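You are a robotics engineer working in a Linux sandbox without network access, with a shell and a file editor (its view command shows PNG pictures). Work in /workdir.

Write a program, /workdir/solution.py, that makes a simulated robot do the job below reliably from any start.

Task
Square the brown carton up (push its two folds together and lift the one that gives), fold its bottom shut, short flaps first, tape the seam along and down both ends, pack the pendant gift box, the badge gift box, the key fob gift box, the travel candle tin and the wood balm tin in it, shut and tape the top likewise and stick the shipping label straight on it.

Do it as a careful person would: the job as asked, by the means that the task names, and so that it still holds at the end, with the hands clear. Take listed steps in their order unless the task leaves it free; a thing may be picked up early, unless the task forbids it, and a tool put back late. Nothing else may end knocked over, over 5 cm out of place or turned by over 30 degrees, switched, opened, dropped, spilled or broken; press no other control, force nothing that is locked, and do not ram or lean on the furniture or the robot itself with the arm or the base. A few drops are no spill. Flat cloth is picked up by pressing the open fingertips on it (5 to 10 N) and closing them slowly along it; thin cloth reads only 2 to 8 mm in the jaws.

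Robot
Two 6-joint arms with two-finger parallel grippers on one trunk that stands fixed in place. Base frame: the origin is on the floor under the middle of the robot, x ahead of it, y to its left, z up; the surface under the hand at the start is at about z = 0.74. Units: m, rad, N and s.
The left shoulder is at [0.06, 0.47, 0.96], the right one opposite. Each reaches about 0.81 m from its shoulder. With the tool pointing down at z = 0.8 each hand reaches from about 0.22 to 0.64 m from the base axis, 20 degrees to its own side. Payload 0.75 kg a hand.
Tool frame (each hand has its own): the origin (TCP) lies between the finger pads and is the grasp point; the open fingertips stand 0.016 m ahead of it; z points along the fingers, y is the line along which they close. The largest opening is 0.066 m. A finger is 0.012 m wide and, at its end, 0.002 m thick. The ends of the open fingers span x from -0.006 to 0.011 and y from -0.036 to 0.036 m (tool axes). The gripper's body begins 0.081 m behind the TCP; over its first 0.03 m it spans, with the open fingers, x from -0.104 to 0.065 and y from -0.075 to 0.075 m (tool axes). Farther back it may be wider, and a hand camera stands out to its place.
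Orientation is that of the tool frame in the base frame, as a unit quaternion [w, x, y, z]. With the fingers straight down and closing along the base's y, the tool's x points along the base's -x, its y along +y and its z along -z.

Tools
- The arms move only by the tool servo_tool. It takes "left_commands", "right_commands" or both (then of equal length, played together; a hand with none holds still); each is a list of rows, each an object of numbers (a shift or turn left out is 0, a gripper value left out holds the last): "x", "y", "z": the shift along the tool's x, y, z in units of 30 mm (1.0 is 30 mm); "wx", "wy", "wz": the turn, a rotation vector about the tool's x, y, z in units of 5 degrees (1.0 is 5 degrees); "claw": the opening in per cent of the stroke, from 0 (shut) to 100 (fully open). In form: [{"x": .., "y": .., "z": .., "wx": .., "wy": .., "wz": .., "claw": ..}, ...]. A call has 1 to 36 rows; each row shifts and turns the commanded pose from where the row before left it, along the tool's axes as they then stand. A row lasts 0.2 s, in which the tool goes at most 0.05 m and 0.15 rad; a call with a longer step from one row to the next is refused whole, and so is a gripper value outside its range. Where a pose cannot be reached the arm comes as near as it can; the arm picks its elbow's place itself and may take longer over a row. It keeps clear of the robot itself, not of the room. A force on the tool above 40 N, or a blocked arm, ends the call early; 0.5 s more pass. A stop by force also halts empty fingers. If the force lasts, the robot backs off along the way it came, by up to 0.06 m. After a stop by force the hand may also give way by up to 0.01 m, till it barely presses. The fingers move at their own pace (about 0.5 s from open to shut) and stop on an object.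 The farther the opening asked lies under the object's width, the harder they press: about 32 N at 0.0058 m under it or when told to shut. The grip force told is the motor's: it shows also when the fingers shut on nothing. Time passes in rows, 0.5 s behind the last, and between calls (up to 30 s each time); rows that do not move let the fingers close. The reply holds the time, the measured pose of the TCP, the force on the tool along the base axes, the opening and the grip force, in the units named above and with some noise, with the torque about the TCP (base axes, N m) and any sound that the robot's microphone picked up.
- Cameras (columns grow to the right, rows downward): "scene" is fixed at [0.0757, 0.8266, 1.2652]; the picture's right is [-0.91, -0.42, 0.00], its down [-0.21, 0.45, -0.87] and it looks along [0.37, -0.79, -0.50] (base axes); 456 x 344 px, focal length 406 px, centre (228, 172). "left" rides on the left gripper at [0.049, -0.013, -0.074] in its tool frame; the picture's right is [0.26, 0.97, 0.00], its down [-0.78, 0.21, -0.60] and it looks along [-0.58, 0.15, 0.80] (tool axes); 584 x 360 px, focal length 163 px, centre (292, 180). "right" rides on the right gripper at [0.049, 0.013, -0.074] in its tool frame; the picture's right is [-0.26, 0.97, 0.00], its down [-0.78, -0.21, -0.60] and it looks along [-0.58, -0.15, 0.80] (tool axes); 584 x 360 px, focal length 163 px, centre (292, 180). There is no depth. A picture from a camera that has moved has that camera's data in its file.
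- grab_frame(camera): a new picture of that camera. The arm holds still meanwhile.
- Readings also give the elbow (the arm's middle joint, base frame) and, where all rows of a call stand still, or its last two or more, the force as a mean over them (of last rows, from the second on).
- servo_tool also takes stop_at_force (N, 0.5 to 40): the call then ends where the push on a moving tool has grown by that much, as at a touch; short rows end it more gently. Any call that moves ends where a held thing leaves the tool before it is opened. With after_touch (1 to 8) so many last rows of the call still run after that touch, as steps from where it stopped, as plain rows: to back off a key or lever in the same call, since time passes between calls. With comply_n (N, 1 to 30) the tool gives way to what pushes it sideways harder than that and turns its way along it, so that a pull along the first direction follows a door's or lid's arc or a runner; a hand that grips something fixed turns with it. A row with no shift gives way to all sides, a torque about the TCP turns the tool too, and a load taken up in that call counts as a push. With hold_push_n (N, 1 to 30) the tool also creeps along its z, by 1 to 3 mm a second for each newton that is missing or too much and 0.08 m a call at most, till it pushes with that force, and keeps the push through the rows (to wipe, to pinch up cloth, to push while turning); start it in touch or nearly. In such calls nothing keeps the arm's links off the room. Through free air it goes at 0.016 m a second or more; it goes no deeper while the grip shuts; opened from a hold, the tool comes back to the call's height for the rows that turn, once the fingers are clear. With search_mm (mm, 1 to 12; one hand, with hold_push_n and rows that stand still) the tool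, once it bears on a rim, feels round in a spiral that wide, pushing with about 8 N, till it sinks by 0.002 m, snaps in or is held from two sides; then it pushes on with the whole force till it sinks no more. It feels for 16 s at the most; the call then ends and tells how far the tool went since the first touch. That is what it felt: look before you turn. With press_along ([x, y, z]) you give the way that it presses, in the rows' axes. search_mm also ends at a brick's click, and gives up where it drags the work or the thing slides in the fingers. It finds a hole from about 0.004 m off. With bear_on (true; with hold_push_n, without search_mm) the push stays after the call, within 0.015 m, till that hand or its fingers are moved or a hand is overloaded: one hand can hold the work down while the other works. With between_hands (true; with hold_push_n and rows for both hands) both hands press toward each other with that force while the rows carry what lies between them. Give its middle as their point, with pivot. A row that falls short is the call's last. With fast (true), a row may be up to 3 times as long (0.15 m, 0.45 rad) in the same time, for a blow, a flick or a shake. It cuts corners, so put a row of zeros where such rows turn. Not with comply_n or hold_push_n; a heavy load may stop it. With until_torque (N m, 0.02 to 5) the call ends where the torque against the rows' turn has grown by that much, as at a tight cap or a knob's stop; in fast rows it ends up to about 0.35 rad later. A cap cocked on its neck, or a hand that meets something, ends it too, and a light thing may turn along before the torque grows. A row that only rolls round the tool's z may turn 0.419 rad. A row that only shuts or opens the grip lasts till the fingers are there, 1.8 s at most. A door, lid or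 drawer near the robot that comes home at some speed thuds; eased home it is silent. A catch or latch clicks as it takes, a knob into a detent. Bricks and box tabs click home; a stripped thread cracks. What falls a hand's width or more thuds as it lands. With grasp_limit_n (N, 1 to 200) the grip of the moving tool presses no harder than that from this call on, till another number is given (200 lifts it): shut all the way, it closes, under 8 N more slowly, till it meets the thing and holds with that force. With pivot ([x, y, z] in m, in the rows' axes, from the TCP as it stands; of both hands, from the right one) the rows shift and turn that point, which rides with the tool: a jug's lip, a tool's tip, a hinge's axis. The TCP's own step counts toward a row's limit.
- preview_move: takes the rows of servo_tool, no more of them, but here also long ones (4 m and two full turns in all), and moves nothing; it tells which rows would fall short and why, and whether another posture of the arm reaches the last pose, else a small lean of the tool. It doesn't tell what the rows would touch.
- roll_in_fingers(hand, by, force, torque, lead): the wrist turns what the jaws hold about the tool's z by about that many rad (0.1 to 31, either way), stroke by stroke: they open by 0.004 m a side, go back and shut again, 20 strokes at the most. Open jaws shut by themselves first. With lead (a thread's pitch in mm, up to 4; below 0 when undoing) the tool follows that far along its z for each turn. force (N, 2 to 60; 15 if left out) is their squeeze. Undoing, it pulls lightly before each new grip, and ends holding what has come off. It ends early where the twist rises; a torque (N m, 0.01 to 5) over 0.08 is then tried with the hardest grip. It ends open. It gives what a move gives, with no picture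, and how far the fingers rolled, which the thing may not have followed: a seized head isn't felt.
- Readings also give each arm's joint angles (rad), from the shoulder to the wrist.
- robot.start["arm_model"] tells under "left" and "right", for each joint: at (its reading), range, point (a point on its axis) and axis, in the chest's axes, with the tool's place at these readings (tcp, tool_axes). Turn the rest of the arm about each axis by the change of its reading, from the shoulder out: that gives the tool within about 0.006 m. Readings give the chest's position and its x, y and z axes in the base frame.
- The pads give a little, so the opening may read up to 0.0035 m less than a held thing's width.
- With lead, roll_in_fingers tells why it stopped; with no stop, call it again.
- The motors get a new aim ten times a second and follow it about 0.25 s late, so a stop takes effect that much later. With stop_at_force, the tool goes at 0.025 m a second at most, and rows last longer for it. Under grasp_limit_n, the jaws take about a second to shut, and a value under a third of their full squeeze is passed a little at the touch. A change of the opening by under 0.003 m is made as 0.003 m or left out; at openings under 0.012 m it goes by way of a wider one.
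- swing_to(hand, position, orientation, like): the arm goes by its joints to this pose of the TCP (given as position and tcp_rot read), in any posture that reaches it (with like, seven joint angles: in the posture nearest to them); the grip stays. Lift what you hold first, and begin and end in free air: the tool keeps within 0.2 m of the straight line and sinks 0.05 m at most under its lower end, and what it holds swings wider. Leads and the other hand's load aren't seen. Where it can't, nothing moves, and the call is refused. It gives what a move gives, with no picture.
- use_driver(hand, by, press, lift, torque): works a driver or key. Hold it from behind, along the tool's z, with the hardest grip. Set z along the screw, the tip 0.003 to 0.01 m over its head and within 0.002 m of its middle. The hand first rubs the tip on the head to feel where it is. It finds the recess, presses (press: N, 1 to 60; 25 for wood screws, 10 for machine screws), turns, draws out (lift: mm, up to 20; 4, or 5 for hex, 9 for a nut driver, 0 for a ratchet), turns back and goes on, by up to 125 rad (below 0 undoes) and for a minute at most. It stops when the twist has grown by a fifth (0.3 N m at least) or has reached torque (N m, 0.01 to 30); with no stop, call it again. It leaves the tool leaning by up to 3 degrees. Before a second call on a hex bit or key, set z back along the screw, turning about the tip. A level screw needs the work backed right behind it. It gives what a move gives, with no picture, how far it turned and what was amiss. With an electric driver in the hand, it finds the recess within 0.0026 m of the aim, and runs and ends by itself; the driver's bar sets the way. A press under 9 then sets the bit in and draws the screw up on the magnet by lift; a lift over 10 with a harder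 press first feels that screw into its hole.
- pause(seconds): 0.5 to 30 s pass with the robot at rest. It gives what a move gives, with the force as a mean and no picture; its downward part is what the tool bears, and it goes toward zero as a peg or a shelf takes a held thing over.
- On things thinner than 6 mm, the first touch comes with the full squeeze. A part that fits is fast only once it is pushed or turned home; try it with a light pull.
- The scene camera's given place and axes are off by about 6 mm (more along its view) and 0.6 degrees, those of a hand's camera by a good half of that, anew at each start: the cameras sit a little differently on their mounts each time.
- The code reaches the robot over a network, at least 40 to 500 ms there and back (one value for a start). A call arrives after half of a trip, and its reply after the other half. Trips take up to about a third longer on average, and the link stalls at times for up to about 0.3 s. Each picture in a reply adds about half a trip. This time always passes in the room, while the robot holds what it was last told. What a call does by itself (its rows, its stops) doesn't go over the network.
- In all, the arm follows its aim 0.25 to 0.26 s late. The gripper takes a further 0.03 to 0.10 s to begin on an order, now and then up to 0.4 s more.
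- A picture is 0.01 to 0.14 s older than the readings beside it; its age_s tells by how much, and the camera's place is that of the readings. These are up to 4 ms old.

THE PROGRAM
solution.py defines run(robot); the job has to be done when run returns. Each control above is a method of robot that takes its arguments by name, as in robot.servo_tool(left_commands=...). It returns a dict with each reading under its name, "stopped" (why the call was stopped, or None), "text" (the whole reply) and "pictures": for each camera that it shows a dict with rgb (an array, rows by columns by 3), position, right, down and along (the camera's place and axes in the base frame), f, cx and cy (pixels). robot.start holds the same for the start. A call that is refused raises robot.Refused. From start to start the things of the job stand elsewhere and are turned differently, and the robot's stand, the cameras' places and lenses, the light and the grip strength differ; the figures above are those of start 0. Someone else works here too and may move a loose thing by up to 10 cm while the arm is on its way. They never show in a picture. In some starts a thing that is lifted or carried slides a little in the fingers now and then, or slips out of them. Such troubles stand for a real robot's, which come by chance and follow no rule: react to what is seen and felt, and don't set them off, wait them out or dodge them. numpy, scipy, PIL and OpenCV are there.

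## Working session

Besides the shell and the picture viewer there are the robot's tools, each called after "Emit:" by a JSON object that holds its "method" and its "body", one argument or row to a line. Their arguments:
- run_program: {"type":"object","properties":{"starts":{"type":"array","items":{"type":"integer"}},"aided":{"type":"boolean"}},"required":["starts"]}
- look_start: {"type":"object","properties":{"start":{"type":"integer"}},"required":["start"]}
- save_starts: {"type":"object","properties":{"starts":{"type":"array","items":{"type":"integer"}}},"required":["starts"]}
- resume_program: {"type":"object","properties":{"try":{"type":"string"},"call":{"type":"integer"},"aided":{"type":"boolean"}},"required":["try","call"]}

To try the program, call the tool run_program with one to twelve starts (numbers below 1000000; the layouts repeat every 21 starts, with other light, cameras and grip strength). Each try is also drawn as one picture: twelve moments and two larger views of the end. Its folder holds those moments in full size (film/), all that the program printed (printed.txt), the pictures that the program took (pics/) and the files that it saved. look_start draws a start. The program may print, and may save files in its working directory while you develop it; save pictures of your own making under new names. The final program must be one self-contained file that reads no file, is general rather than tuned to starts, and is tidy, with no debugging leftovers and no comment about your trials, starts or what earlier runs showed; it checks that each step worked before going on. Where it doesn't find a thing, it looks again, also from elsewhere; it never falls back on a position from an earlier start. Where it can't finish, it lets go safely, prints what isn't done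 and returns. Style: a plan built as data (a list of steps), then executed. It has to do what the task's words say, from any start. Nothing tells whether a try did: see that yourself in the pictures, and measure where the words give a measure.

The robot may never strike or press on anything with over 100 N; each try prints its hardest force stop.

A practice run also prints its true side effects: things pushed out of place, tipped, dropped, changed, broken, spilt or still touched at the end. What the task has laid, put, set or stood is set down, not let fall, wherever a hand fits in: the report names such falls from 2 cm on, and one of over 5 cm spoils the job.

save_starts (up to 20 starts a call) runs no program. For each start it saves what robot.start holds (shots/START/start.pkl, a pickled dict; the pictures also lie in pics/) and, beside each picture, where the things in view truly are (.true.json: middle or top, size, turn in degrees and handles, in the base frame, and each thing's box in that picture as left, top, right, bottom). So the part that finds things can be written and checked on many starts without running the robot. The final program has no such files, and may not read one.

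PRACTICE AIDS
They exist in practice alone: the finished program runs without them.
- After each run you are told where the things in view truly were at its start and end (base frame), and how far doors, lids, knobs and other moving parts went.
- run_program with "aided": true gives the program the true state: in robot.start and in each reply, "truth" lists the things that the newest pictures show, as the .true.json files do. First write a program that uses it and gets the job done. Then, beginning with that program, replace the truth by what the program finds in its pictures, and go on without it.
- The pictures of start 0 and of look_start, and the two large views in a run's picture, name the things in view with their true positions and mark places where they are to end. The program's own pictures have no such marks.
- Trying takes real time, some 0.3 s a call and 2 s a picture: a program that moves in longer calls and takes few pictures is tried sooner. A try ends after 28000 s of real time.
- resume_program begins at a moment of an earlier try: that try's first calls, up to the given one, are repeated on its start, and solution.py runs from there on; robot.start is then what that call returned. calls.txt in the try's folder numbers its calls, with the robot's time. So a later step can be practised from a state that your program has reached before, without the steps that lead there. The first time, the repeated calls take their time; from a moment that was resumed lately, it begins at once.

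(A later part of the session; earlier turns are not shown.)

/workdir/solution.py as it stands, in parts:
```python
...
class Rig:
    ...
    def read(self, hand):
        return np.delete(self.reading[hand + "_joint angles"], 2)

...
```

```bash
cd /workdir; python3 w/mk.py final </dev/null; python3 /tmp/u.py; awk 'length>120' solution.py | wc -l; wc -l solution.py; ls w | head -80
```

```text
unused []
spot unused locals {'score'}
undefined {'within'}
0
1919 solution.py
a.png
a1.png
a2.png
b.png
base.py
bot.py
c.png
c1.py
c2.py
c3.py
c4.py
c5.py
c6.py
c7.py
c8.py
c9.py
camfit.pkl
dabs.py
dev.py
dry.py
ends.py
final_112.py
final_116.py
final_120.py
g.py
gunseq.py
lat.py
lg.py
lib.py
mc.py
mk.py
mk.sh
mont.py
off.py
r.py
rect.py
rep.py
s1.py
s2.py
s3.py
seq.py
sq.py
src
src_109
src_116
src_120
stiff.py
strips.py
t1.py
t2.py
t3.py
t4.py
td.py
truth.py
v.py
vis.py
```

```bash
cd /workdir; cat w/src/8_taping.py; cat /tmp/tapedbg.py
```

```text
# ---------------------------------------------------------------- taping

GRIP = shift(0.05, 0, -0.005) @ axes(X, -Y, -Z) @ turn(Y, 35)
REARING = vec(0.348, -0.315, TABLE)
GUN_HULL = np.vstack([drum(*ROLLER[:2], ROLLER_RADIUS, (-0.029, 0.025))[0], TAPE_ROLL.corners,
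                      block((0.06, 0.2), (-0.02, 0.03), (-0.029,))])


def gun_goal(job, gun, push=0 * Z):
    """The right hand's goal that puts the gun at this pose.

    A gun that has cocked in the jaws is left so, and only its roller is brought to its place.
    """
    cocked = turn_about(ROLLER, Z, -np.degrees(np.arcsin(job.gun_in_tool[1, 0])))
    return Goal(gun @ cocked @ inv(job.gun_in_tool), np.array(push, float), apply(job.gun_in_tool, ROLLER))


def reared(lying, t, lift=0):
    """The gun on its way from lying flat (t = 0) to standing on its roller (t = 1).

    It is drawn back meanwhile, so that the hand clears the carton, and swings to the right of the
    forearm's line, so that the wrist does not pass through straight.
    """
    lying = shift(min(1, 4 * t) * np.minimum(REARING - place(lying), 0) * (X + Y)) @ lying
    swing = np.clip(heading(place(lying) - SHOULDER["right"]) - 33 - heading(lying[:3, 0]), -50, -10)
    gun = lying @ turn_about(HUB, Z, swing * t) @ turn_about(ROLLER, Y, 45 * t) @ turn_about(ROLLER, X, 55 * t ** 3)
    return shift(0, 0, TABLE + lift - apply(gun, GUN_HULL)[:, 2].min()) @ gun


def see_gun(job):
    """Bring the gun's pose in the hand up to date; tells whether it could be made out.

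    The roll is fitted first, since a gleam along the handle can pass for its edge from afar.
    """
    rig, guess = job.rig, job.gun_in_tool
    if rig.gap("right") < EMPTY:
        raise Trouble("the tape gun has slipped from the hand")
    view, tool = rig.look("right"), rig.tool("right")
    for red, reaches in ((HUB_ALONE, (60, 40, 30, 20, 12)), (HANDLE_AND_HUB, (12, 8, 6, 4, 4))):
        result = fit_world([view], [red, TAPE_ROLL], lambda x: tool @ nudge(x) @ guess,
                           (0.008, 0.002, 0.008, 0.03, 0.2, 0.15), reaches=reaches)
        guess = nudge(result.x) @ guess
    seen = result.share * result.hits > 20
    if seen:
        job.gun_in_tool = guess
    return seen


def take_gun(job):
    """Grip the handle and rear the gun up on its roller, since it would twist out if lifted flat."""
    rig, arm = job.rig, job.rig.arms["right"]
    lying = approach(job, "right", GUN, lambda pose: Goal(shift(0.09 * Z) @ pose @ GRIP))
    if job.gun_home is None:
        job.gun_home = lying
    rig.move({"right": Goal(shift(0.03 * Z) @ lying @ GRIP)}, claw=62)
    rig.settle("right")
    rig.move({"right": Goal(lying @ GRIP)}, step=0.01)
    rig.settle("right")
    rig.grip("right", 0)
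    job.gun_in_tool = inv(rig.tool("right")) @ lying
    if not (0.015 < rig.gap("right") < 0.026 and see_gun(job)):
        raise Trouble("the hand has missed the tape gun")
    job.put_back["right"] = put_gun_back
    arm.weight, arm.weight_at = GUN_WEIGHT / 2, apply(job.gun_in_tool, GUN_BALANCE)
    rig.move(*[{"right": gun_goal(job, reared(lying, t, 0.002 * t))} for t in np.linspace(0.1, 1, 10)], swivel=0.05)
    arm.weight = GUN_WEIGHT
    rig.move({"right": gun_goal(job, reared(lying, 1, 0.05))})
    see_gun(job)


def put_gun_back(job):
    rig, arm, lying = job.rig, job.rig.arms["right"], job.gun_home
    see_gun(job)
    rig.move({"right": gun_goal(job, reared(lying, 1, 0.05))}, step=0.025)
    see_gun(job)
    rig.move({"right": gun_goal(job, reared(lying, 1, 0.002))}, step=0.012)
    arm.weight = GUN_WEIGHT / 2
    rig.move(*[{"right": gun_goal(job, reared(lying, t, 0.002 * t))} for t in np.linspace(0.9, 0.1, 9)], swivel=0.05)
    see_gun(job)
    rig.move({"right": gun_goal(job, lying)}, swivel=0.05)
    arm.weight, job.gun_home = 0, None
    job.put_back.clear()
    rig.grip("right", 70)
    rig.nudge(right=vec(-0.01, 0, 0.09))


@dataclass(frozen=True)
class Spot:
    """A point of the tape's way, in the carton's level frame, and how far the gun leans ahead there.

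    `facing` is 0 on the first end wall, 90 on top and 180 on the last.
    """
    along_seam: float
    height: float
    facing: float
    lean: float

    def point(self):
        return vec(0, self.along_seam, self.height)

    def normal(self):
        return vec(0, -cos(self.facing), sin(self.facing))

    def farther(self, by):
        return replace(self, along_seam=self.along_seam + by)


WAITING = Spot(-END - 0.06, TOP + 0.02, 90, 0)
FIRST_WALL = [Spot(-END, TOP - depth, 0, lean)
              for depth, lean in ((0.051, -52), (0.042, -52), (0.026, -54), (0.008, -55))]
FIRST_EDGE = [Spot(-END, TOP, facing, lean) for facing, lean in ((0, -54), (30, -36), (60, -18), (90, 0))]
SEAM = [Spot(s, TOP, 90, max(0, 100 * s)) for s in np.linspace(-0.1, 0.1, 11)]
LAST_EDGE = [Spot(END, TOP, facing, lean) for facing, lean in ((90, 10), (120, 27), (150, 44), (180, 60))]
LAST_WALL = [Spot(END, TOP - depth, 180, 60) for depth in (0.007, 0.026, 0.044)]
DOWN_THE_ENDS = {hand: [Spot(s * END, TOP - depth, 90 + 90 * s, 0) for depth in np.linspace(0.014, 0.05, 25)]
                 for hand, s in SIDE.items()}


def rolling(job, spot, force=0, clear=0):
    """The stage with the roller pressed on a spot, or held clear of it."""
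    deck = job.carton.deck()
    roller = spot.point() + spot.normal() * (ROLLER_RADIUS + 0.001 + clear) + X * job.roller_aside
    gun = deck @ shift(roller) @ turn(X, -spot.lean) @ axes(-Z, -Y, -X) @ shift(-ROLLER)
    return {"right": gun_goal(job, gun, along(deck, -force * spot.normal()))}


def either_side(job, press, spot):
    """Press on a spot, and to either side of it if the tape is not heard to run; a shift that works is kept."""
    kept = job.roller_aside
    for aside in sorted((0, -0.01, 0.01), key=lambda aside: abs(aside - kept)):
        job.roller_aside = aside
        if press(job, spot):
            return True
    job.roller_aside = kept
    return False


def dab(job, spot, hardest=11):
    """Press the roller on a spot of a wall, ever harder; tells whether the tape was heard to run.

    Each time the gun gives in the jaws, it is lifted off and sighted anew.
    """
    rig, has_run = job.rig, False
    forces = [force for force in (1, 2, 3, 3, 4, 4, 5, 5, 7, 9, 11) if force <= hardest]
    while forces and not has_run:
        rig.move(rolling(job, spot, clear=0.008), step=0.01, swivel=0.06)
        see_gun(job)
        rig.move(rolling(job, spot, clear=0.008))
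        rig.settle("right")
        rig.heard("rip")
        gap, aim = rig.gap("right"), spot
        while forces and not has_run and rig.gap("right") < gap + 0.0006:
            rig.move(rolling(job, aim, forces.pop(0)), step=0.004)
            has_run = rig.heard("rip")
            if not has_run:
                too_high = aim.height + rig.miss("right")[2] - spot.height
                aim = replace(aim, height=aim.height - 0.6 * too_high)
        rig.move(rolling(job, aim), rolling(job, aim, clear=0.008), step=0.008)
    return has_run


def dab_wall(job, spots):
    """Stick the tape to an end wall in three stretches; a spot that is not needed for them gets a light dab."""
    stuck = 0
    for number, spot in enumerate(spots, 1):
        due = max(1, 3 - len(spots) + number)
        stuck += either_side(job, dab, spot) if stuck < due else dab(job, spot, 5)


def set_down(job, spot):
    """Press the roller on the top, at the height where it feels it; tells whether the tape was heard to run."""
    rig = job.rig
    rig.heard("rip")
    for inward in (0, 0.007, 0.014):
        aim = spot.farther(-np.sign(spot.along_seam) * inward)
        if rig.goal("right").push.any():
            rig.nudge(right=0.012 * Z, step=0.004)
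        rig.move(rolling(job, aim, clear=0.008), step=0.015)
        see_gun(job)
        rig.move(rolling(job, aim, clear=0.008))
        rig.settle("right")
        rig.move(rolling(job, aim), rolling(job, aim, 6), step=0.004)
        slid_off_the_edge = norm(rig.miss("right")[:2]) > 0.01
        if not slid_off_the_edge:
            break
    job.roller_sunk = np.clip(-rig.miss("right")[2], 0, 0.01)
    rig.move(rolling(job, aim, 6, -job.roller_sunk), step=0.007)
    return rig.heard("rip")


def roll_on(job, spot):
    """Roll on to a spot, or a little beyond; tells whether the tape was heard to run."""
    for beyond in (0, 0.008):
        job.rig.move(rolling(job, spot.farther(beyond), 6, -job.roller_sunk), step=0.007)
        if job.rig.heard("rip"):
            return True
    return False


def stroke(job, spots):
    """Roll the tape on along the top; where it does not take, the roller is set down anew."""
    for spot in spots:
        if spot is spots[0] or not roll_on(job, spot):
            either_side(job, set_down, spot)
    job.rig.move(rolling(job, spots[-1]), rolling(job, spots[-1], clear=0.008), step=0.008)


def hold_seam(job):
    """Press both long flaps down, one with each finger of the left hand."""
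    rig, deck = job.rig, job.carton.deck()

    def holding(height, force=0):
        way = pointing(vec(0, -sin(36), -cos(36)), Y)
        return {"left": tip(vec(0, 0.07, TOP + height), way, -Z * force).moved(deck)}

    rig.travel(holding(0.1), claw=90)
    rig.move(holding(0.06))
    rig.settle("left")
    rig.move(holding(0.04, 4), holding(0.002, 12), holding(0.002, 22), step=0.008)
    if abs(rig.miss("left")[2]) > 0.012:
        raise Trouble("the long flaps do not lie flat")


def hold_flap(job):
    """Move the left hand out of the gun's way, to press on the far flap alone."""
    rig, deck = job.rig, job.carton.deck()

    def holding(height, force=0):
        way = pointing(tilted(DOWN, 50, 48)[:3, 2], -X)
        return {"left": tip(vec(0.058, 0.02, TOP + height), way, -Z * force).moved(deck)}

    rig.nudge(left=along(deck, vec(0, 0, 0.001)))
    rig.nudge(left=along(deck, vec(0.01, 0.03, 0.05)))
    rig.travel(holding(0.05), claw=0)
    rig.move(holding(0.002), holding(0.002, 18), step=0.012)


def cut(job):
    """Tip the gun back, so that the tape lies over the blade, and draw it away till the tape parts."""
    rig, spot = job.rig, Spot(END, TOP - 0.05, 180, 35)
    rig.heard("snap")
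    rig.move(rolling(job, spot, clear=0.025), step=0.01, swivel=0.05)
    for height in (0.05, 0.08, 0.11):
        rig.move(rolling(job, replace(spot, height=TOP + height), clear=0.025), step=0.015)
        if rig.heard("snap"):
            return


def leave_carton(job):
    """Take the gun back to its place, high enough to clear flaps that have sprung up."""
    rig = job.rig
    roller = apply(inv(job.carton.deck()) @ rig.goal("right").pose @ job.gun_in_tool, ROLLER)
    if roller[2] < TOP + 0.07:
        rig.nudge(right=Z * (TOP + 0.07 - roller[2]))
    rig.move(rolling(job, Spot(-END - 0.02, TOP, 90, 10), clear=0.056), rolling(job, WAITING), step=0.025)
    job.put_back["right"] = put_gun_back
    put_gun_back(job)


def lay_strip(job):
    """Lay a strip up one end wall, along the seam and down the other."""
    rig, job.roller_aside = job.rig, 0
    locate(job, GUN, ["right"])
    hold_seam(job)
    take_gun(job)
    rig.move(rolling(job, WAITING), step=0.025)
    job.put_back["right"] = leave_carton
    rig.move(rolling(job, FIRST_WALL[0], clear=0.025), step=0.025)
    dab_wall(job, FIRST_WALL)
    rig.move(*[rolling(job, spot, clear=0.01) for spot in FIRST_EDGE], swivel=0.035)
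    stroke(job, SEAM[:6])
    hold_flap(job)
    stroke(job, SEAM[6:])
    rig.move(*[rolling(job, spot, clear=0.01) for spot in LAST_EDGE], swivel=0.06)
    dab_wall(job, LAST_WALL)
    cut(job)
    job.carton = job.carton.folded(LONG, 90)
    rig.nudge(left=Z * 0.001)
    rig.nudge(left=vec(0, 0.1, 0.06))
    rig.travel({"left": REST})
    leave_carton(job)
    rig.travel({"right": REST}, claw=100)


def tape_contrast(view, deck, spot):
    """How much the colour at a spot differs from the card beside it; 0 where the view does not show that."""
    point = spot.point()
    if along(deck, spot.normal()) @ unit(place(view.pose) - apply(deck, point)) < 0.15:
        return 0
    pixels = view.pixel(view.local(apply(deck, point + block((-0.045, -0.012, 0.012, 0.045), (0,), (0,)))))[None]
    colours = np.array([sample(image, pixels)[0] for image in (view.u, view.v, np.log(view.bright))])
    return norm(colours[:, 1:3].mean(1) - colours[:, ::3].mean(1)) if colours[2].min() > -1.2 else 0


def is_taped(job):
    """Look at the seam from above, and closely at both end walls, where the strip may show no gap."""
    watch(job)
    views = track(job, HANDS, [job.carton.folded(LONG, angle) for angle in (90, 49)], flaps=(5, 0))
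    if job.carton.long_flaps().min() < 80:
        return False
    rig, deck = job.rig, job.carton.deck()
    rig.travel({"left": tip(vec(0, 0.16, 0.1), pointing(vec(0, -0.4, -1), -Z)).moved(deck),
                "right": tip(vec(0, -0.17, 0.1), pointing(vec(0.5, 0.5, -1), -Z)).moved(deck)})
    close = {hand: rig.look(hand) for hand in HANDS}
    watch(job)
    seam = [max(tape_contrast(view, deck, spot) for view in [*views, *close.values()]) for spot in SEAM]
    ends = [[tape_contrast(close[hand], deck, spot) for spot in DOWN_THE_ENDS[hand]] for hand in HANDS]
    return min(seam) > 0.15 and all(min(end) > max(0.15, 0.55 * np.median(end)) for end in ends)


def tape(job, site):
    """Tape the upper seam, with the carton at the `site` where the gun reaches both its ends."""
    if job.carton.long_flaps().min() > 80 and is_taped(job):
        return
    distance, angle = apart(job.carton.deck(), site)
    if distance > 0.025 or angle > 0.15:
        slew(job, site)
    lay_strip(job)
    if not is_taped(job):
        raise Trouble("the tape does not stick all the way")
AFTER=False
def wrapdbg(name,tag):
    f=globals()[name]
    def g(job,spot,*a):
        r=f(job,spot,*a)
        where='%.0f'%((TOP-spot.height)*1e3) if name=='dab' else '%.0f'%(spot.along_seam*1e3)
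        if not(name=='roll_on' and r): print(f" {tag}{where}{'%+.0f'%(job.roller_aside*1e3) if job.roller_aside else ''}{'' if r else 'X'}",end='')
        else: print('.',end='')
        return r
    globals()[name]=g
wrapdbg('dab','d');wrapdbg('set_down','s');wrapdbg('roll_on','r')
_is=is_taped
def is_taped(job):
    r=_is(job);print(' taped',r);return r
```

```bash
cd /workdir; cp solution.py w/final_129.py; rm -rf w/src_129; cp -r w/src w/src_129; python3 -c "import ast;ast.parse(open('solution.py').read())"; grep -n "truth\|open(\|pickle" solution.py | head
```

```text
(no output)
```

Emit:
{"method": "run_program", "body": {
  "starts": [231,232,233,234,237,243,249,252,253,254,255,264]
}}

```text
start 231: the program ran to its end; ended at 1156 s after 770 calls; force stops 0; side effects: none; picture: runs/129_start231/film.png
truly, at the start (base frame, m): brown carton middle [0.369, 0.123, 0.742], turned -97.0 degrees; pendant gift box middle [0.305, 0.301, 0.753], turned -88.0 degrees; brown carton inside top [0.325, 0.128, 0.818], turned -97.0 degrees; badge gift box middle [0.337, 0.39, 0.756], turned -115.0 degrees; key fob gift box middle [0.374, 0.298, 0.751], turned -90.0 degrees; travel candle tin middle [0.453, 0.42, 0.759], turned -74.0 degrees; wood balm tin middle [0.322, -0.409, 0.752], turned -76.0 degrees; shipping label middle [0.559, 0.384, 0.815], turned -76.0 degrees; brown carton back bottom flap middle [0.262, -0.015, 0.751], turned to 0.0 degrees (shut 90.0, open 0.0); brown carton back wall middle [0.35, -0.026, 0.751], turned to 178.0 degrees (shut 90.0, open 0.0); brown carton back top flap middle [0.439, -0.037, 0.751], turned to 0.0 degrees (shut 90.0, open 0.0); brown carton front bottom flap middle [0.281, 0.133, 0.742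], turned to 0.0 degrees (shut 90.0, open 0.0); label feeder middle [0.584, 0.39, 0.777], turned -76.0 degrees; brown carton left bottom flap middle [0.289, 0.168, 0.748], turned to 0.0 degrees (shut 90.0, open 0.0); brown carton left wall middle [0.373, 0.157, 0.748], turned to 2.0 degrees (shut 90.0, open 0.0); brown carton front top flap middle [0.457, 0.112, 0.742], turned to 0.0 degrees (shut 90.0, open 0.0)
truly, at the end (base frame, m): brown carton middle [0.459, -0.027, 0.792], turned -42.0 degrees; shipping label middle [0.429, -0.064, 0.845], turned -133.0 degrees; red tape gun middle [0.458, -0.282, 0.769], turned 5.0 degrees; brown carton back top flap middle [0.386, -0.117, 0.843], turned to 90.3 degrees (shut 90.0, open 0.0); brown carton back wall middle [0.361, -0.146, 0.792], turned to 92.5 degrees (shut 90.0, open 0.0); label feeder middle [0.584, 0.39, 0.777], turned -76.0 degrees; brown carton right wall middle [0.493, -0.161, 0.792], turned to 87.5 degrees (shut 90.0, open 0.0); brown carton front top flap middle [0.433, -0.055, 0.843], turned to 90.5 degrees (shut 90.0, open 0.0); brown carton left top flap middle [0.356, -0.036, 0.834], turned to 97.6 degrees (shut 90.0, open 0.0)
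truly, parts that move: brown carton back bottom flap turns from 90 (shut) to 0 (open) degrees: 0 at the start, 0 to 90.5 on the way, 90 at the end; brown carton back wall turns from 90 (shut) to 0 (open) degrees: 178 at the start, 45 to 178 on the way, 92.5 at the end; brown carton back top flap turns from 90 (shut) to 0 (open) degrees: 0 at the start, -79.2 to 90.5 on the way, 90.3 at the end; brown carton front bottom flap turns from 90 (shut) to 0 (open) degrees: 0 at the start, 0 to 90.5 on the way, 90.2 at the end; brown carton left bottom flap turns from 90 (shut) to 0 (open) degrees: 0 at the start, 0 to 172 on the way, 94.3 at the end; brown carton left wall turns from 90 (shut) to 0 (open) degrees: 2 at the start, 2 to 135 on the way, 87.5 at the end; brown carton front top flap turns from 90 (shut) to 0 (open) degrees: 0 at the start, -74.6 to 90.5 on the way, 90.5 at the end; brown carton left top flap turns from 90 (shut) to 0 (open) degrees: 0 at the start, 0 to 172 on the way, 97.6 at the end
The carton is packed, taped and labelled.

start 232: the program ran to its end; ended at 1343 s after 786 calls; force stops 0; side effects: none; picture: runs/129_start232/film.png
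truly, at the start (base frame, m): brown carton middle [0.396, 0.104, 0.742], turned -77.0 degrees; pendant gift box middle [0.313, 0.293, 0.753], turned -87.0 degrees; brown carton inside top [0.353, 0.094, 0.818], turned -77.0 degrees; badge gift box middle [0.294, 0.399, 0.756], turned -114.0 degrees; key fob gift box middle [0.428, 0.289, 0.751], turned -84.0 degrees; travel candle tin middle [0.387, 0.386, 0.759], turned -90.0 degrees; wood balm tin middle [0.414, -0.441, 0.752], turned -93.0 degrees; shipping label middle [0.516, 0.389, 0.815], turned -98.0 degrees; label feeder middle [0.542, 0.386, 0.777], turned -98.0 degrees; brown carton back bottom flap middle [0.345, -0.062, 0.751], turned to 0.0 degrees (shut 90.0, open 0.0); brown carton back wall middle [0.431, -0.041, 0.751], turned to 178.0 degrees (shut 90.0, open 0.0); brown carton front bottom flap middle [0.31, 0.084, 0.742], turned to 0.0 degrees (shut 90.0, open 0.0); brown carton left bottom flap middle [0.306, 0.119, 0.748], turned to 0.0 degrees (shut 90.0, open 0.0); brown carton back top flap middle [0.518, -0.021, 0.751], turned to 0.0 degrees (shut 90.0, open 0.0); brown carton left wall middle [0.388, 0.139, 0.748], turned to 2.0 degrees (shut 90.0, open 0.0); brown carton front top flap middle [0.483, 0.125, 0.742], turned to 0.0 degrees (shut 90.0, open 0.0)
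truly, at the end (base frame, m): brown carton middle [0.454, -0.03, 0.792], turned -44.0 degrees; shipping label middle [0.426, -0.066, 0.845], turned -133.0 degrees; red tape gun middle [0.449, -0.286, 0.769], turned 6.0 degrees; label feeder middle [0.542, 0.386, 0.777], turned -98.0 degrees; brown carton back top flap middle [0.379, -0.117, 0.843], turned to 90.4 degrees (shut 90.0, open 0.0); brown carton back wall middle [0.352, -0.145, 0.792], turned to 92.4 degrees (shut 90.0, open 0.0); brown carton right top flap middle [0.456, -0.14, 0.833], turned to 98.8 degrees (shut 90.0, open 0.0); brown carton right wall middle [0.484, -0.165, 0.792], turned to 87.6 degrees (shut 90.0, open 0.0); brown carton front top flap middle [0.428, -0.057, 0.843], turned to 90.5 degrees (shut 90.0, open 0.0); brown carton left top flap middle [0.351, -0.035, 0.833], turned to 99.4 degrees (shut 90.0, open 0.0)
truly, parts that move: brown carton back bottom flap turns from 90 (shut) to 0 (open) degrees: 0 at the start, 0 to 90.6 on the way, 90.3 at the end; brown carton back wall turns from 90 (shut) to 0 (open) degrees: 178 at the start, 45 to 178 on the way, 92.4 at the end; brown carton front bottom flap turns from 90 (shut) to 0 (open) degrees: 0 at the start, 0 to 90.5 on the way, 90.2 at the end; brown carton left bottom flap turns from 90 (shut) to 0 (open) degrees: 0 at the start, 0 to 172 on the way, 94.4 at the end; brown carton back top flap turns from 90 (shut) to 0 (open) degrees: 0 at the start, -80.3 to 90.6 on the way, 90.4 at the end; brown carton left wall turns from 90 (shut) to 0 (open) degrees: 2 at the start, 2 to 135 on the way, 87.6 at the end; brown carton front top flap turns from 90 (shut) to 0 (open) degrees: 0 at the start, -77.6 to 90.6 on the way,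 90.5 at the end; brown carton left top flap turns from 90 (shut) to 0 (open) degrees: 0 at the start, 0 to 172 on the way, 99.4 at the end
Could not pack the badge gift box: the badge gift box has been moved.
The carton is packed, taped and labelled.

start 233: the program ran to its end; ended at 1318 s after 802 calls; force stops 0; side effects: none; picture: runs/129_start233/film.png
truly, at the start (base frame, m): brown carton middle [0.48, 0.103, 0.742], turned -115.0 degrees; pendant gift box middle [0.355, 0.309, 0.753], turned -100.0 degrees; brown carton inside top [0.44, 0.122, 0.818], turned -115.0 degrees; badge gift box middle [0.441, 0.414, 0.756], turned -115.0 degrees; key fob gift box middle [0.484, 0.3, 0.751], turned -106.0 degrees; travel candle tin middle [0.577, 0.385, 0.759], turned -77.0 degrees; wood balm tin middle [0.595, -0.412, 0.752], turned -123.0 degrees; shipping label middle [0.675, 0.254, 0.815], turned -87.0 degrees; brown carton back bottom flap middle [0.336, 0.005, 0.751], turned to 0.0 degrees (shut 90.0, open 0.0); brown carton left bottom flap middle [0.419, 0.171, 0.748], turned to 0.0 degrees (shut 90.0, open 0.0); brown carton back wall middle [0.416, -0.033, 0.751], turned to 178.0 degrees (shut 90.0, open 0.0); brown carton front bottom flap middle [0.4, 0.141, 0.742], turned to 0.0 degrees (shut 90.0, open 0.0); brown carton left wall middle [0.496, 0.135, 0.748], turned to 2.0 degrees (shut 90.0, open 0.0); brown carton back top flap middle [0.496, -0.071, 0.751], turned to 0.0 degrees (shut 90.0, open 0.0); label feeder middle [0.701, 0.255, 0.777], turned -87.0 degrees; brown carton left top flap middle [0.572, 0.098, 0.748], turned to 0.0 degrees (shut 90.0, open 0.0)
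truly, at the end (base frame, m): brown carton middle [0.463, -0.03, 0.792], turned -44.0 degrees; shipping label middle [0.432, -0.069, 0.845], turned -133.0 degrees; red tape gun middle [0.491, -0.284, 0.769], turned 6.0 degrees; brown carton back top flap middle [0.386, -0.116, 0.843], turned to 90.3 degrees (shut 90.0, open 0.0); brown carton back wall middle [0.36, -0.144, 0.792], turned to 92.5 degrees (shut 90.0, open 0.0); brown carton right wall middle [0.491, -0.165, 0.792], turned to 87.5 degrees (shut 90.0, open 0.0); brown carton back bottom flap middle [0.386, -0.116, 0.742], turned to 90.0 degrees (shut 90.0, open 0.0); brown carton front top flap middle [0.436, -0.057, 0.843], turned to 90.5 degrees (shut 90.0, open 0.0); brown carton left top flap middle [0.359, -0.034, 0.834], turned to 97.6 degrees (shut 90.0, open 0.0)
truly, parts that move: brown carton back bottom flap turns from 90 (shut) to 0 (open) degrees: 0 at the start, 0 to 90.5 on the way, 90 at the end; brown carton left bottom flap turns from 90 (shut) to 0 (open) degrees: 0 at the start, 0 to 172 on the way, 92.6 at the end; brown carton back wall turns from 90 (shut) to 0 (open) degrees: 178 at the start, 45 to 178 on the way, 92.5 at the end; brown carton front bottom flap turns from 90 (shut) to 0 (open) degrees: 0 at the start, 0 to 90.5 on the way, 90.1 at the end; brown carton left wall turns from 90 (shut) to 0 (open) degrees: 2 at the start, 2 to 135 on the way, 87.5 at the end; brown carton back top flap turns from 90 (shut) to 0 (open) degrees: 0 at the start, -80.3 to 90.5 on the way, 90.3 at the end; brown carton left top flap turns from 90 (shut) to 0 (open) degrees: 0 at the start, 0 to 172 on the way, 97.6 at the end; brown carton front top flap turns from 90 (shut) to 0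 (open) degrees: 0 at the start, -79.4 to 90.5 on the way, 90.5 at the end
The carton is packed, taped and labelled.

start 234: the program ran to its end; ended at 1210 s after 803 calls; force stops 0; side effects: none; picture: runs/129_start234/film.png
truly, at the start (base frame, m): brown carton middle [0.391, 0.121, 0.742], turned -74.0 degrees; pendant gift box middle [0.346, 0.309, 0.753], turned -72.0 degrees; brown carton inside top [0.349, 0.109, 0.818], turned -74.0 degrees; badge gift box middle [0.292, 0.403, 0.756], turned -103.0 degrees; key fob gift box middle [0.441, 0.336, 0.751], turned -98.0 degrees; travel candle tin middle [0.418, 0.423, 0.759], turned -100.0 degrees; wood balm tin middle [0.551, -0.4, 0.752], turned -93.0 degrees; shipping label middle [0.555, 0.34, 0.815], turned -60.0 degrees; brown carton back bottom flap middle [0.348, -0.047, 0.751], turned to 0.0 degrees (shut 90.0, open 0.0); brown carton front bottom flap middle [0.306, 0.097, 0.742], turned to 0.0 degrees (shut 90.0, open 0.0); brown carton left bottom flap middle [0.3, 0.131, 0.748], turned to 0.0 degrees (shut 90.0, open 0.0); brown carton back wall middle [0.433, -0.023, 0.751], turned to 178.0 degrees (shut 90.0, open 0.0); brown carton left wall middle [0.382, 0.155, 0.748], turned to 2.0 degrees (shut 90.0, open 0.0); brown carton back top flap middle [0.518, 0.002, 0.751], turned to 0.0 degrees (shut 90.0, open 0.0); brown carton front top flap middle [0.477, 0.146, 0.742], turned to 0.0 degrees (shut 90.0, open 0.0); brown carton left top flap middle [0.463, 0.179, 0.748], turned to 0.0 degrees (shut 90.0, open 0.0)
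truly, at the end (base frame, m): brown carton middle [0.453, -0.024, 0.792], turned -42.0 degrees; shipping label middle [0.426, -0.062, 0.845], turned -131.0 degrees; red tape gun middle [0.452, -0.286, 0.769], turned 5.0 degrees; brown carton back wall middle [0.356, -0.144, 0.792], turned to 92.6 degrees (shut 90.0, open 0.0); brown carton back top flap middle [0.382, -0.115, 0.843], turned to 90.4 degrees (shut 90.0, open 0.0); label feeder middle [0.577, 0.353, 0.777], turned -60.0 degrees; brown carton right top flap middle [0.459, -0.134, 0.834], turned to 97.7 degrees (shut 90.0, open 0.0); brown carton right wall middle [0.489, -0.158, 0.792], turned to 87.4 degrees (shut 90.0, open 0.0); brown carton front top flap middle [0.428, -0.053, 0.843], turned to 90.5 degrees (shut 90.0, open 0.0); brown carton left top flap middle [0.35, -0.034, 0.834], turned to 98.3 degrees (shut 90.0, open 0.0)
truly, parts that move: brown carton back bottom flap turns from 90 (shut) to 0 (open) degrees: 0 at the start, 0 to 90.5 on the way, 90 at the end; brown carton front bottom flap turns from 90 (shut) to 0 (open) degrees: 0 at the start, 0 to 90.5 on the way, 90.1 at the end; brown carton left bottom flap turns from 90 (shut) to 0 (open) degrees: 0 at the start, 0 to 172 on the way, 93.2 at the end; brown carton back wall turns from 90 (shut) to 0 (open) degrees: 178 at the start, 45 to 178 on the way, 92.6 at the end; brown carton left wall turns from 90 (shut) to 0 (open) degrees: 2 at the start, 2 to 135 on the way, 87.4 at the end; brown carton back top flap turns from 90 (shut) to 0 (open) degrees: 0 at the start, -81 to 90.7 on the way, 90.4 at the end; brown carton front top flap turns from 90 (shut) to 0 (open) degrees: 0 at the start, -74.8 to 90.5 on the way, 90.5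 at the end; brown carton left top flap turns from 90 (shut) to 0 (open) degrees: 0 at the start, 0 to 172 on the way, 98.3 at the end
The carton is packed, taped and labelled.

start 237: the program ran to its end; ended at 1193 s after 743 calls; force stops 0; side effects: none; picture: runs/129_start237/film.png
truly, at the start (base frame, m): brown carton middle [0.425, 0.105, 0.742], turned -90.0 degrees; pendant gift box middle [0.31, 0.295, 0.753], turned -86.0 degrees; brown carton inside top [0.38, 0.105, 0.818], turned -90.0 degrees; badge gift box middle [0.315, 0.39, 0.756], turned -96.0 degrees; key fob gift box middle [0.395, 0.3, 0.751], turned -93.0 degrees; travel candle tin middle [0.405, 0.4, 0.759], turned -90.0 degrees; wood balm tin middle [0.435, -0.39, 0.752], turned -90.0 degrees; shipping label middle [0.54, 0.34, 0.815], turned -90.0 degrees; brown carton back bottom flap middle [0.336, -0.045, 0.751], turned to 0.0 degrees (shut 90.0, open 0.0); brown carton back wall middle [0.425, -0.045, 0.751], turned to 178.0 degrees (shut 90.0, open 0.0); brown carton front bottom flap middle [0.336, 0.105, 0.742], turned to 0.0 degrees (shut 90.0, open 0.0); brown carton back top flap middle [0.514, -0.045, 0.751], turned to 0.0 degrees (shut 90.0, open 0.0); brown carton left bottom flap middle [0.34, 0.14, 0.748], turned to 0.0 degrees (shut 90.0, open 0.0); label feeder middle [0.566, 0.34, 0.777], turned -90.0 degrees; brown carton left wall middle [0.425, 0.14, 0.748], turned to 2.0 degrees (shut 90.0, open 0.0); brown carton front top flap middle [0.514, 0.105, 0.742], turned to 0.0 degrees (shut 90.0, open 0.0)
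truly, at the end (base frame, m): brown carton middle [0.452, -0.027, 0.792], turned -42.0 degrees; shipping label middle [0.426, -0.064, 0.845], turned -131.0 degrees; red tape gun middle [0.445, -0.284, 0.769], turned 6.0 degrees; label feeder middle [0.566, 0.34, 0.777], turned -90.0 degrees; brown carton back top flap middle [0.379, -0.116, 0.843], turned to 90.3 degrees (shut 90.0, open 0.0); brown carton back wall middle [0.354, -0.145, 0.792], turned to 92.5 degrees (shut 90.0, open 0.0); brown carton front top flap middle [0.427, -0.055, 0.843], turned to 90.5 degrees (shut 90.0, open 0.0); brown carton left top flap middle [0.349, -0.035, 0.835], turned to 96.4 degrees (shut 90.0, open 0.0)
truly, parts that move: brown carton back bottom flap turns from 90 (shut) to 0 (open) degrees: 0 at the start, 0 to 90.5 on the way, 90.4 at the end; brown carton back wall turns from 90 (shut) to 0 (open) degrees: 178 at the start, 45 to 178 on the way, 92.5 at the end; brown carton front bottom flap turns from 90 (shut) to 0 (open) degrees: 0 at the start, 0 to 90.5 on the way, 90.1 at the end; brown carton back top flap turns from 90 (shut) to 0 (open) degrees: 0 at the start, -79.6 to 90.5 on the way, 90.3 at the end; brown carton left bottom flap turns from 90 (shut) to 0 (open) degrees: 0 at the start, 0 to 172 on the way, 92.9 at the end; brown carton left wall turns from 90 (shut) to 0 (open) degrees: 2 at the start, 2 to 135 on the way, 87.5 at the end; brown carton front top flap turns from 90 (shut) to 0 (open) degrees: 0 at the start, -79.1 to 90.5 on the way, 90.5 at the end; brown carton left top flap turns from 90 (shut) to 0 (open) degrees: 0 at the start, 0 to 172 on the way, 96.4 at the end
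The carton is packed, taped and labelled.

start 243: the program ran to its end; ended at 1143 s after 805 calls; force stops 0; side effects: none; picture: runs/129_start243/film.png
truly, at the start (base frame, m): brown carton middle [0.425, 0.105, 0.742], turned -90.0 degrees; pendant gift box middle [0.31, 0.295, 0.753], turned -86.0 degrees; brown carton inside top [0.38, 0.105, 0.818], turned -90.0 degrees; badge gift box middle [0.315, 0.39, 0.756], turned -96.0 degrees; key fob gift box middle [0.395, 0.3, 0.751], turned -93.0 degrees; travel candle tin middle [0.405, 0.4, 0.759], turned -90.0 degrees; wood balm tin middle [0.435, -0.39, 0.752], turned -90.0 degrees; shipping label middle [0.54, 0.34, 0.815], turned -90.0 degrees; brown carton back bottom flap middle [0.336, -0.045, 0.751], turned to 0.0 degrees (shut 90.0, open 0.0); brown carton back wall middle [0.425, -0.045, 0.751], turned to 178.0 degrees (shut 90.0, open 0.0); brown carton front bottom flap middle [0.336, 0.105, 0.742], turned to 0.0 degrees (shut 90.0, open 0.0); brown carton left bottom flap middle [0.34, 0.14, 0.748], turned to 0.0 degrees (shut 90.0, open 0.0); brown carton back top flap middle [0.514, -0.045, 0.751], turned to 0.0 degrees (shut 90.0, open 0.0); brown carton left wall middle [0.425, 0.14, 0.748], turned to 2.0 degrees (shut 90.0, open 0.0); brown carton front top flap middle [0.514, 0.105, 0.742], turned to 0.0 degrees (shut 90.0, open 0.0); brown carton left top flap middle [0.51, 0.14, 0.748], turned to 0.0 degrees (shut 90.0, open 0.0)
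truly, at the end (base frame, m): brown carton middle [0.454, -0.025, 0.792], turned -43.0 degrees; shipping label middle [0.425, -0.061, 0.845], turned -132.0 degrees; red tape gun middle [0.455, -0.279, 0.769], turned 5.0 degrees; label feeder middle [0.566, 0.34, 0.777], turned -90.0 degrees; brown carton back top flap middle [0.38, -0.114, 0.843], turned to 90.4 degrees (shut 90.0, open 0.0); brown carton back wall middle [0.354, -0.142, 0.792], turned to 92.3 degrees (shut 90.0, open 0.0); brown carton right wall middle [0.486, -0.16, 0.792], turned to 87.7 degrees (shut 90.0, open 0.0); brown carton back bottom flap middle [0.38, -0.114, 0.742], turned to 90.0 degrees (shut 90.0, open 0.0); brown carton front top flap middle [0.428, -0.053, 0.843], turned to 90.5 degrees (shut 90.0, open 0.0); brown carton left top flap middle [0.351, -0.032, 0.835], turned to 96.6 degrees (shut 90.0, open 0.0)
truly, parts that move: brown carton back bottom flap turns from 90 (shut) to 0 (open) degrees: 0 at the start, 0 to 90.6 on the way, 90 at the end; brown carton back wall turns from 90 (shut) to 0 (open) degrees: 178 at the start, 45 to 178 on the way, 92.3 at the end; brown carton front bottom flap turns from 90 (shut) to 0 (open) degrees: 0 at the start, 0 to 90.5 on the way, 90.2 at the end; brown carton left bottom flap turns from 90 (shut) to 0 (open) degrees: 0 at the start, 0 to 172 on the way, 94.7 at the end; brown carton back top flap turns from 90 (shut) to 0 (open) degrees: 0 at the start, -82 to 90.5 on the way, 90.4 at the end; brown carton left wall turns from 90 (shut) to 0 (open) degrees: 2 at the start, 2 to 135 on the way, 87.7 at the end; brown carton front top flap turns from 90 (shut) to 0 (open) degrees: 0 at the start, -78.1 to 90.5 on the way, 90.5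 at the end; brown carton left top flap turns from 90 (shut) to 0 (open) degrees: 0 at the start, 0 to 172 on the way, 96.6 at the end
Could not pack the pendant gift box: the pendant gift box has been moved.
The carton is packed, taped and labelled.

start 249: the program ran to its end; ended at 1675 s after 945 calls; force stops 0; side effects: none; picture: runs/129_start249/film.png
truly, at the start (base frame, m): brown carton middle [0.425, 0.105, 0.742], turned -90.0 degrees; pendant gift box middle [0.31, 0.295, 0.753], turned -86.0 degrees; brown carton inside top [0.38, 0.105, 0.818], turned -90.0 degrees; badge gift box middle [0.315, 0.39, 0.756], turned -96.0 degrees; key fob gift box middle [0.395, 0.3, 0.751], turned -93.0 degrees; travel candle tin middle [0.405, 0.4, 0.759], turned -90.0 degrees; wood balm tin middle [0.435, -0.39, 0.752], turned -90.0 degrees; shipping label middle [0.54, 0.34, 0.815], turned -90.0 degrees; label feeder middle [0.566, 0.34, 0.777], turned -90.0 degrees; brown carton back bottom flap middle [0.336, -0.045, 0.751], turned to 0.0 degrees (shut 90.0, open 0.0); brown carton back wall middle [0.425, -0.045, 0.751], turned to 178.0 degrees (shut 90.0, open 0.0); brown carton front bottom flap middle [0.336, 0.105, 0.742], turned to 0.0 degrees (shut 90.0, open 0.0); brown carton left bottom flap middle [0.34, 0.14, 0.748], turned to 0.0 degrees (shut 90.0, open 0.0); brown carton left wall middle [0.425, 0.14, 0.748], turned to 2.0 degrees (shut 90.0, open 0.0); brown carton left top flap middle [0.51, 0.14, 0.748], turned to 0.0 degrees (shut 90.0, open 0.0); brown carton back top flap middle [0.514, -0.045, 0.751], turned to 0.0 degrees (shut 90.0, open 0.0)
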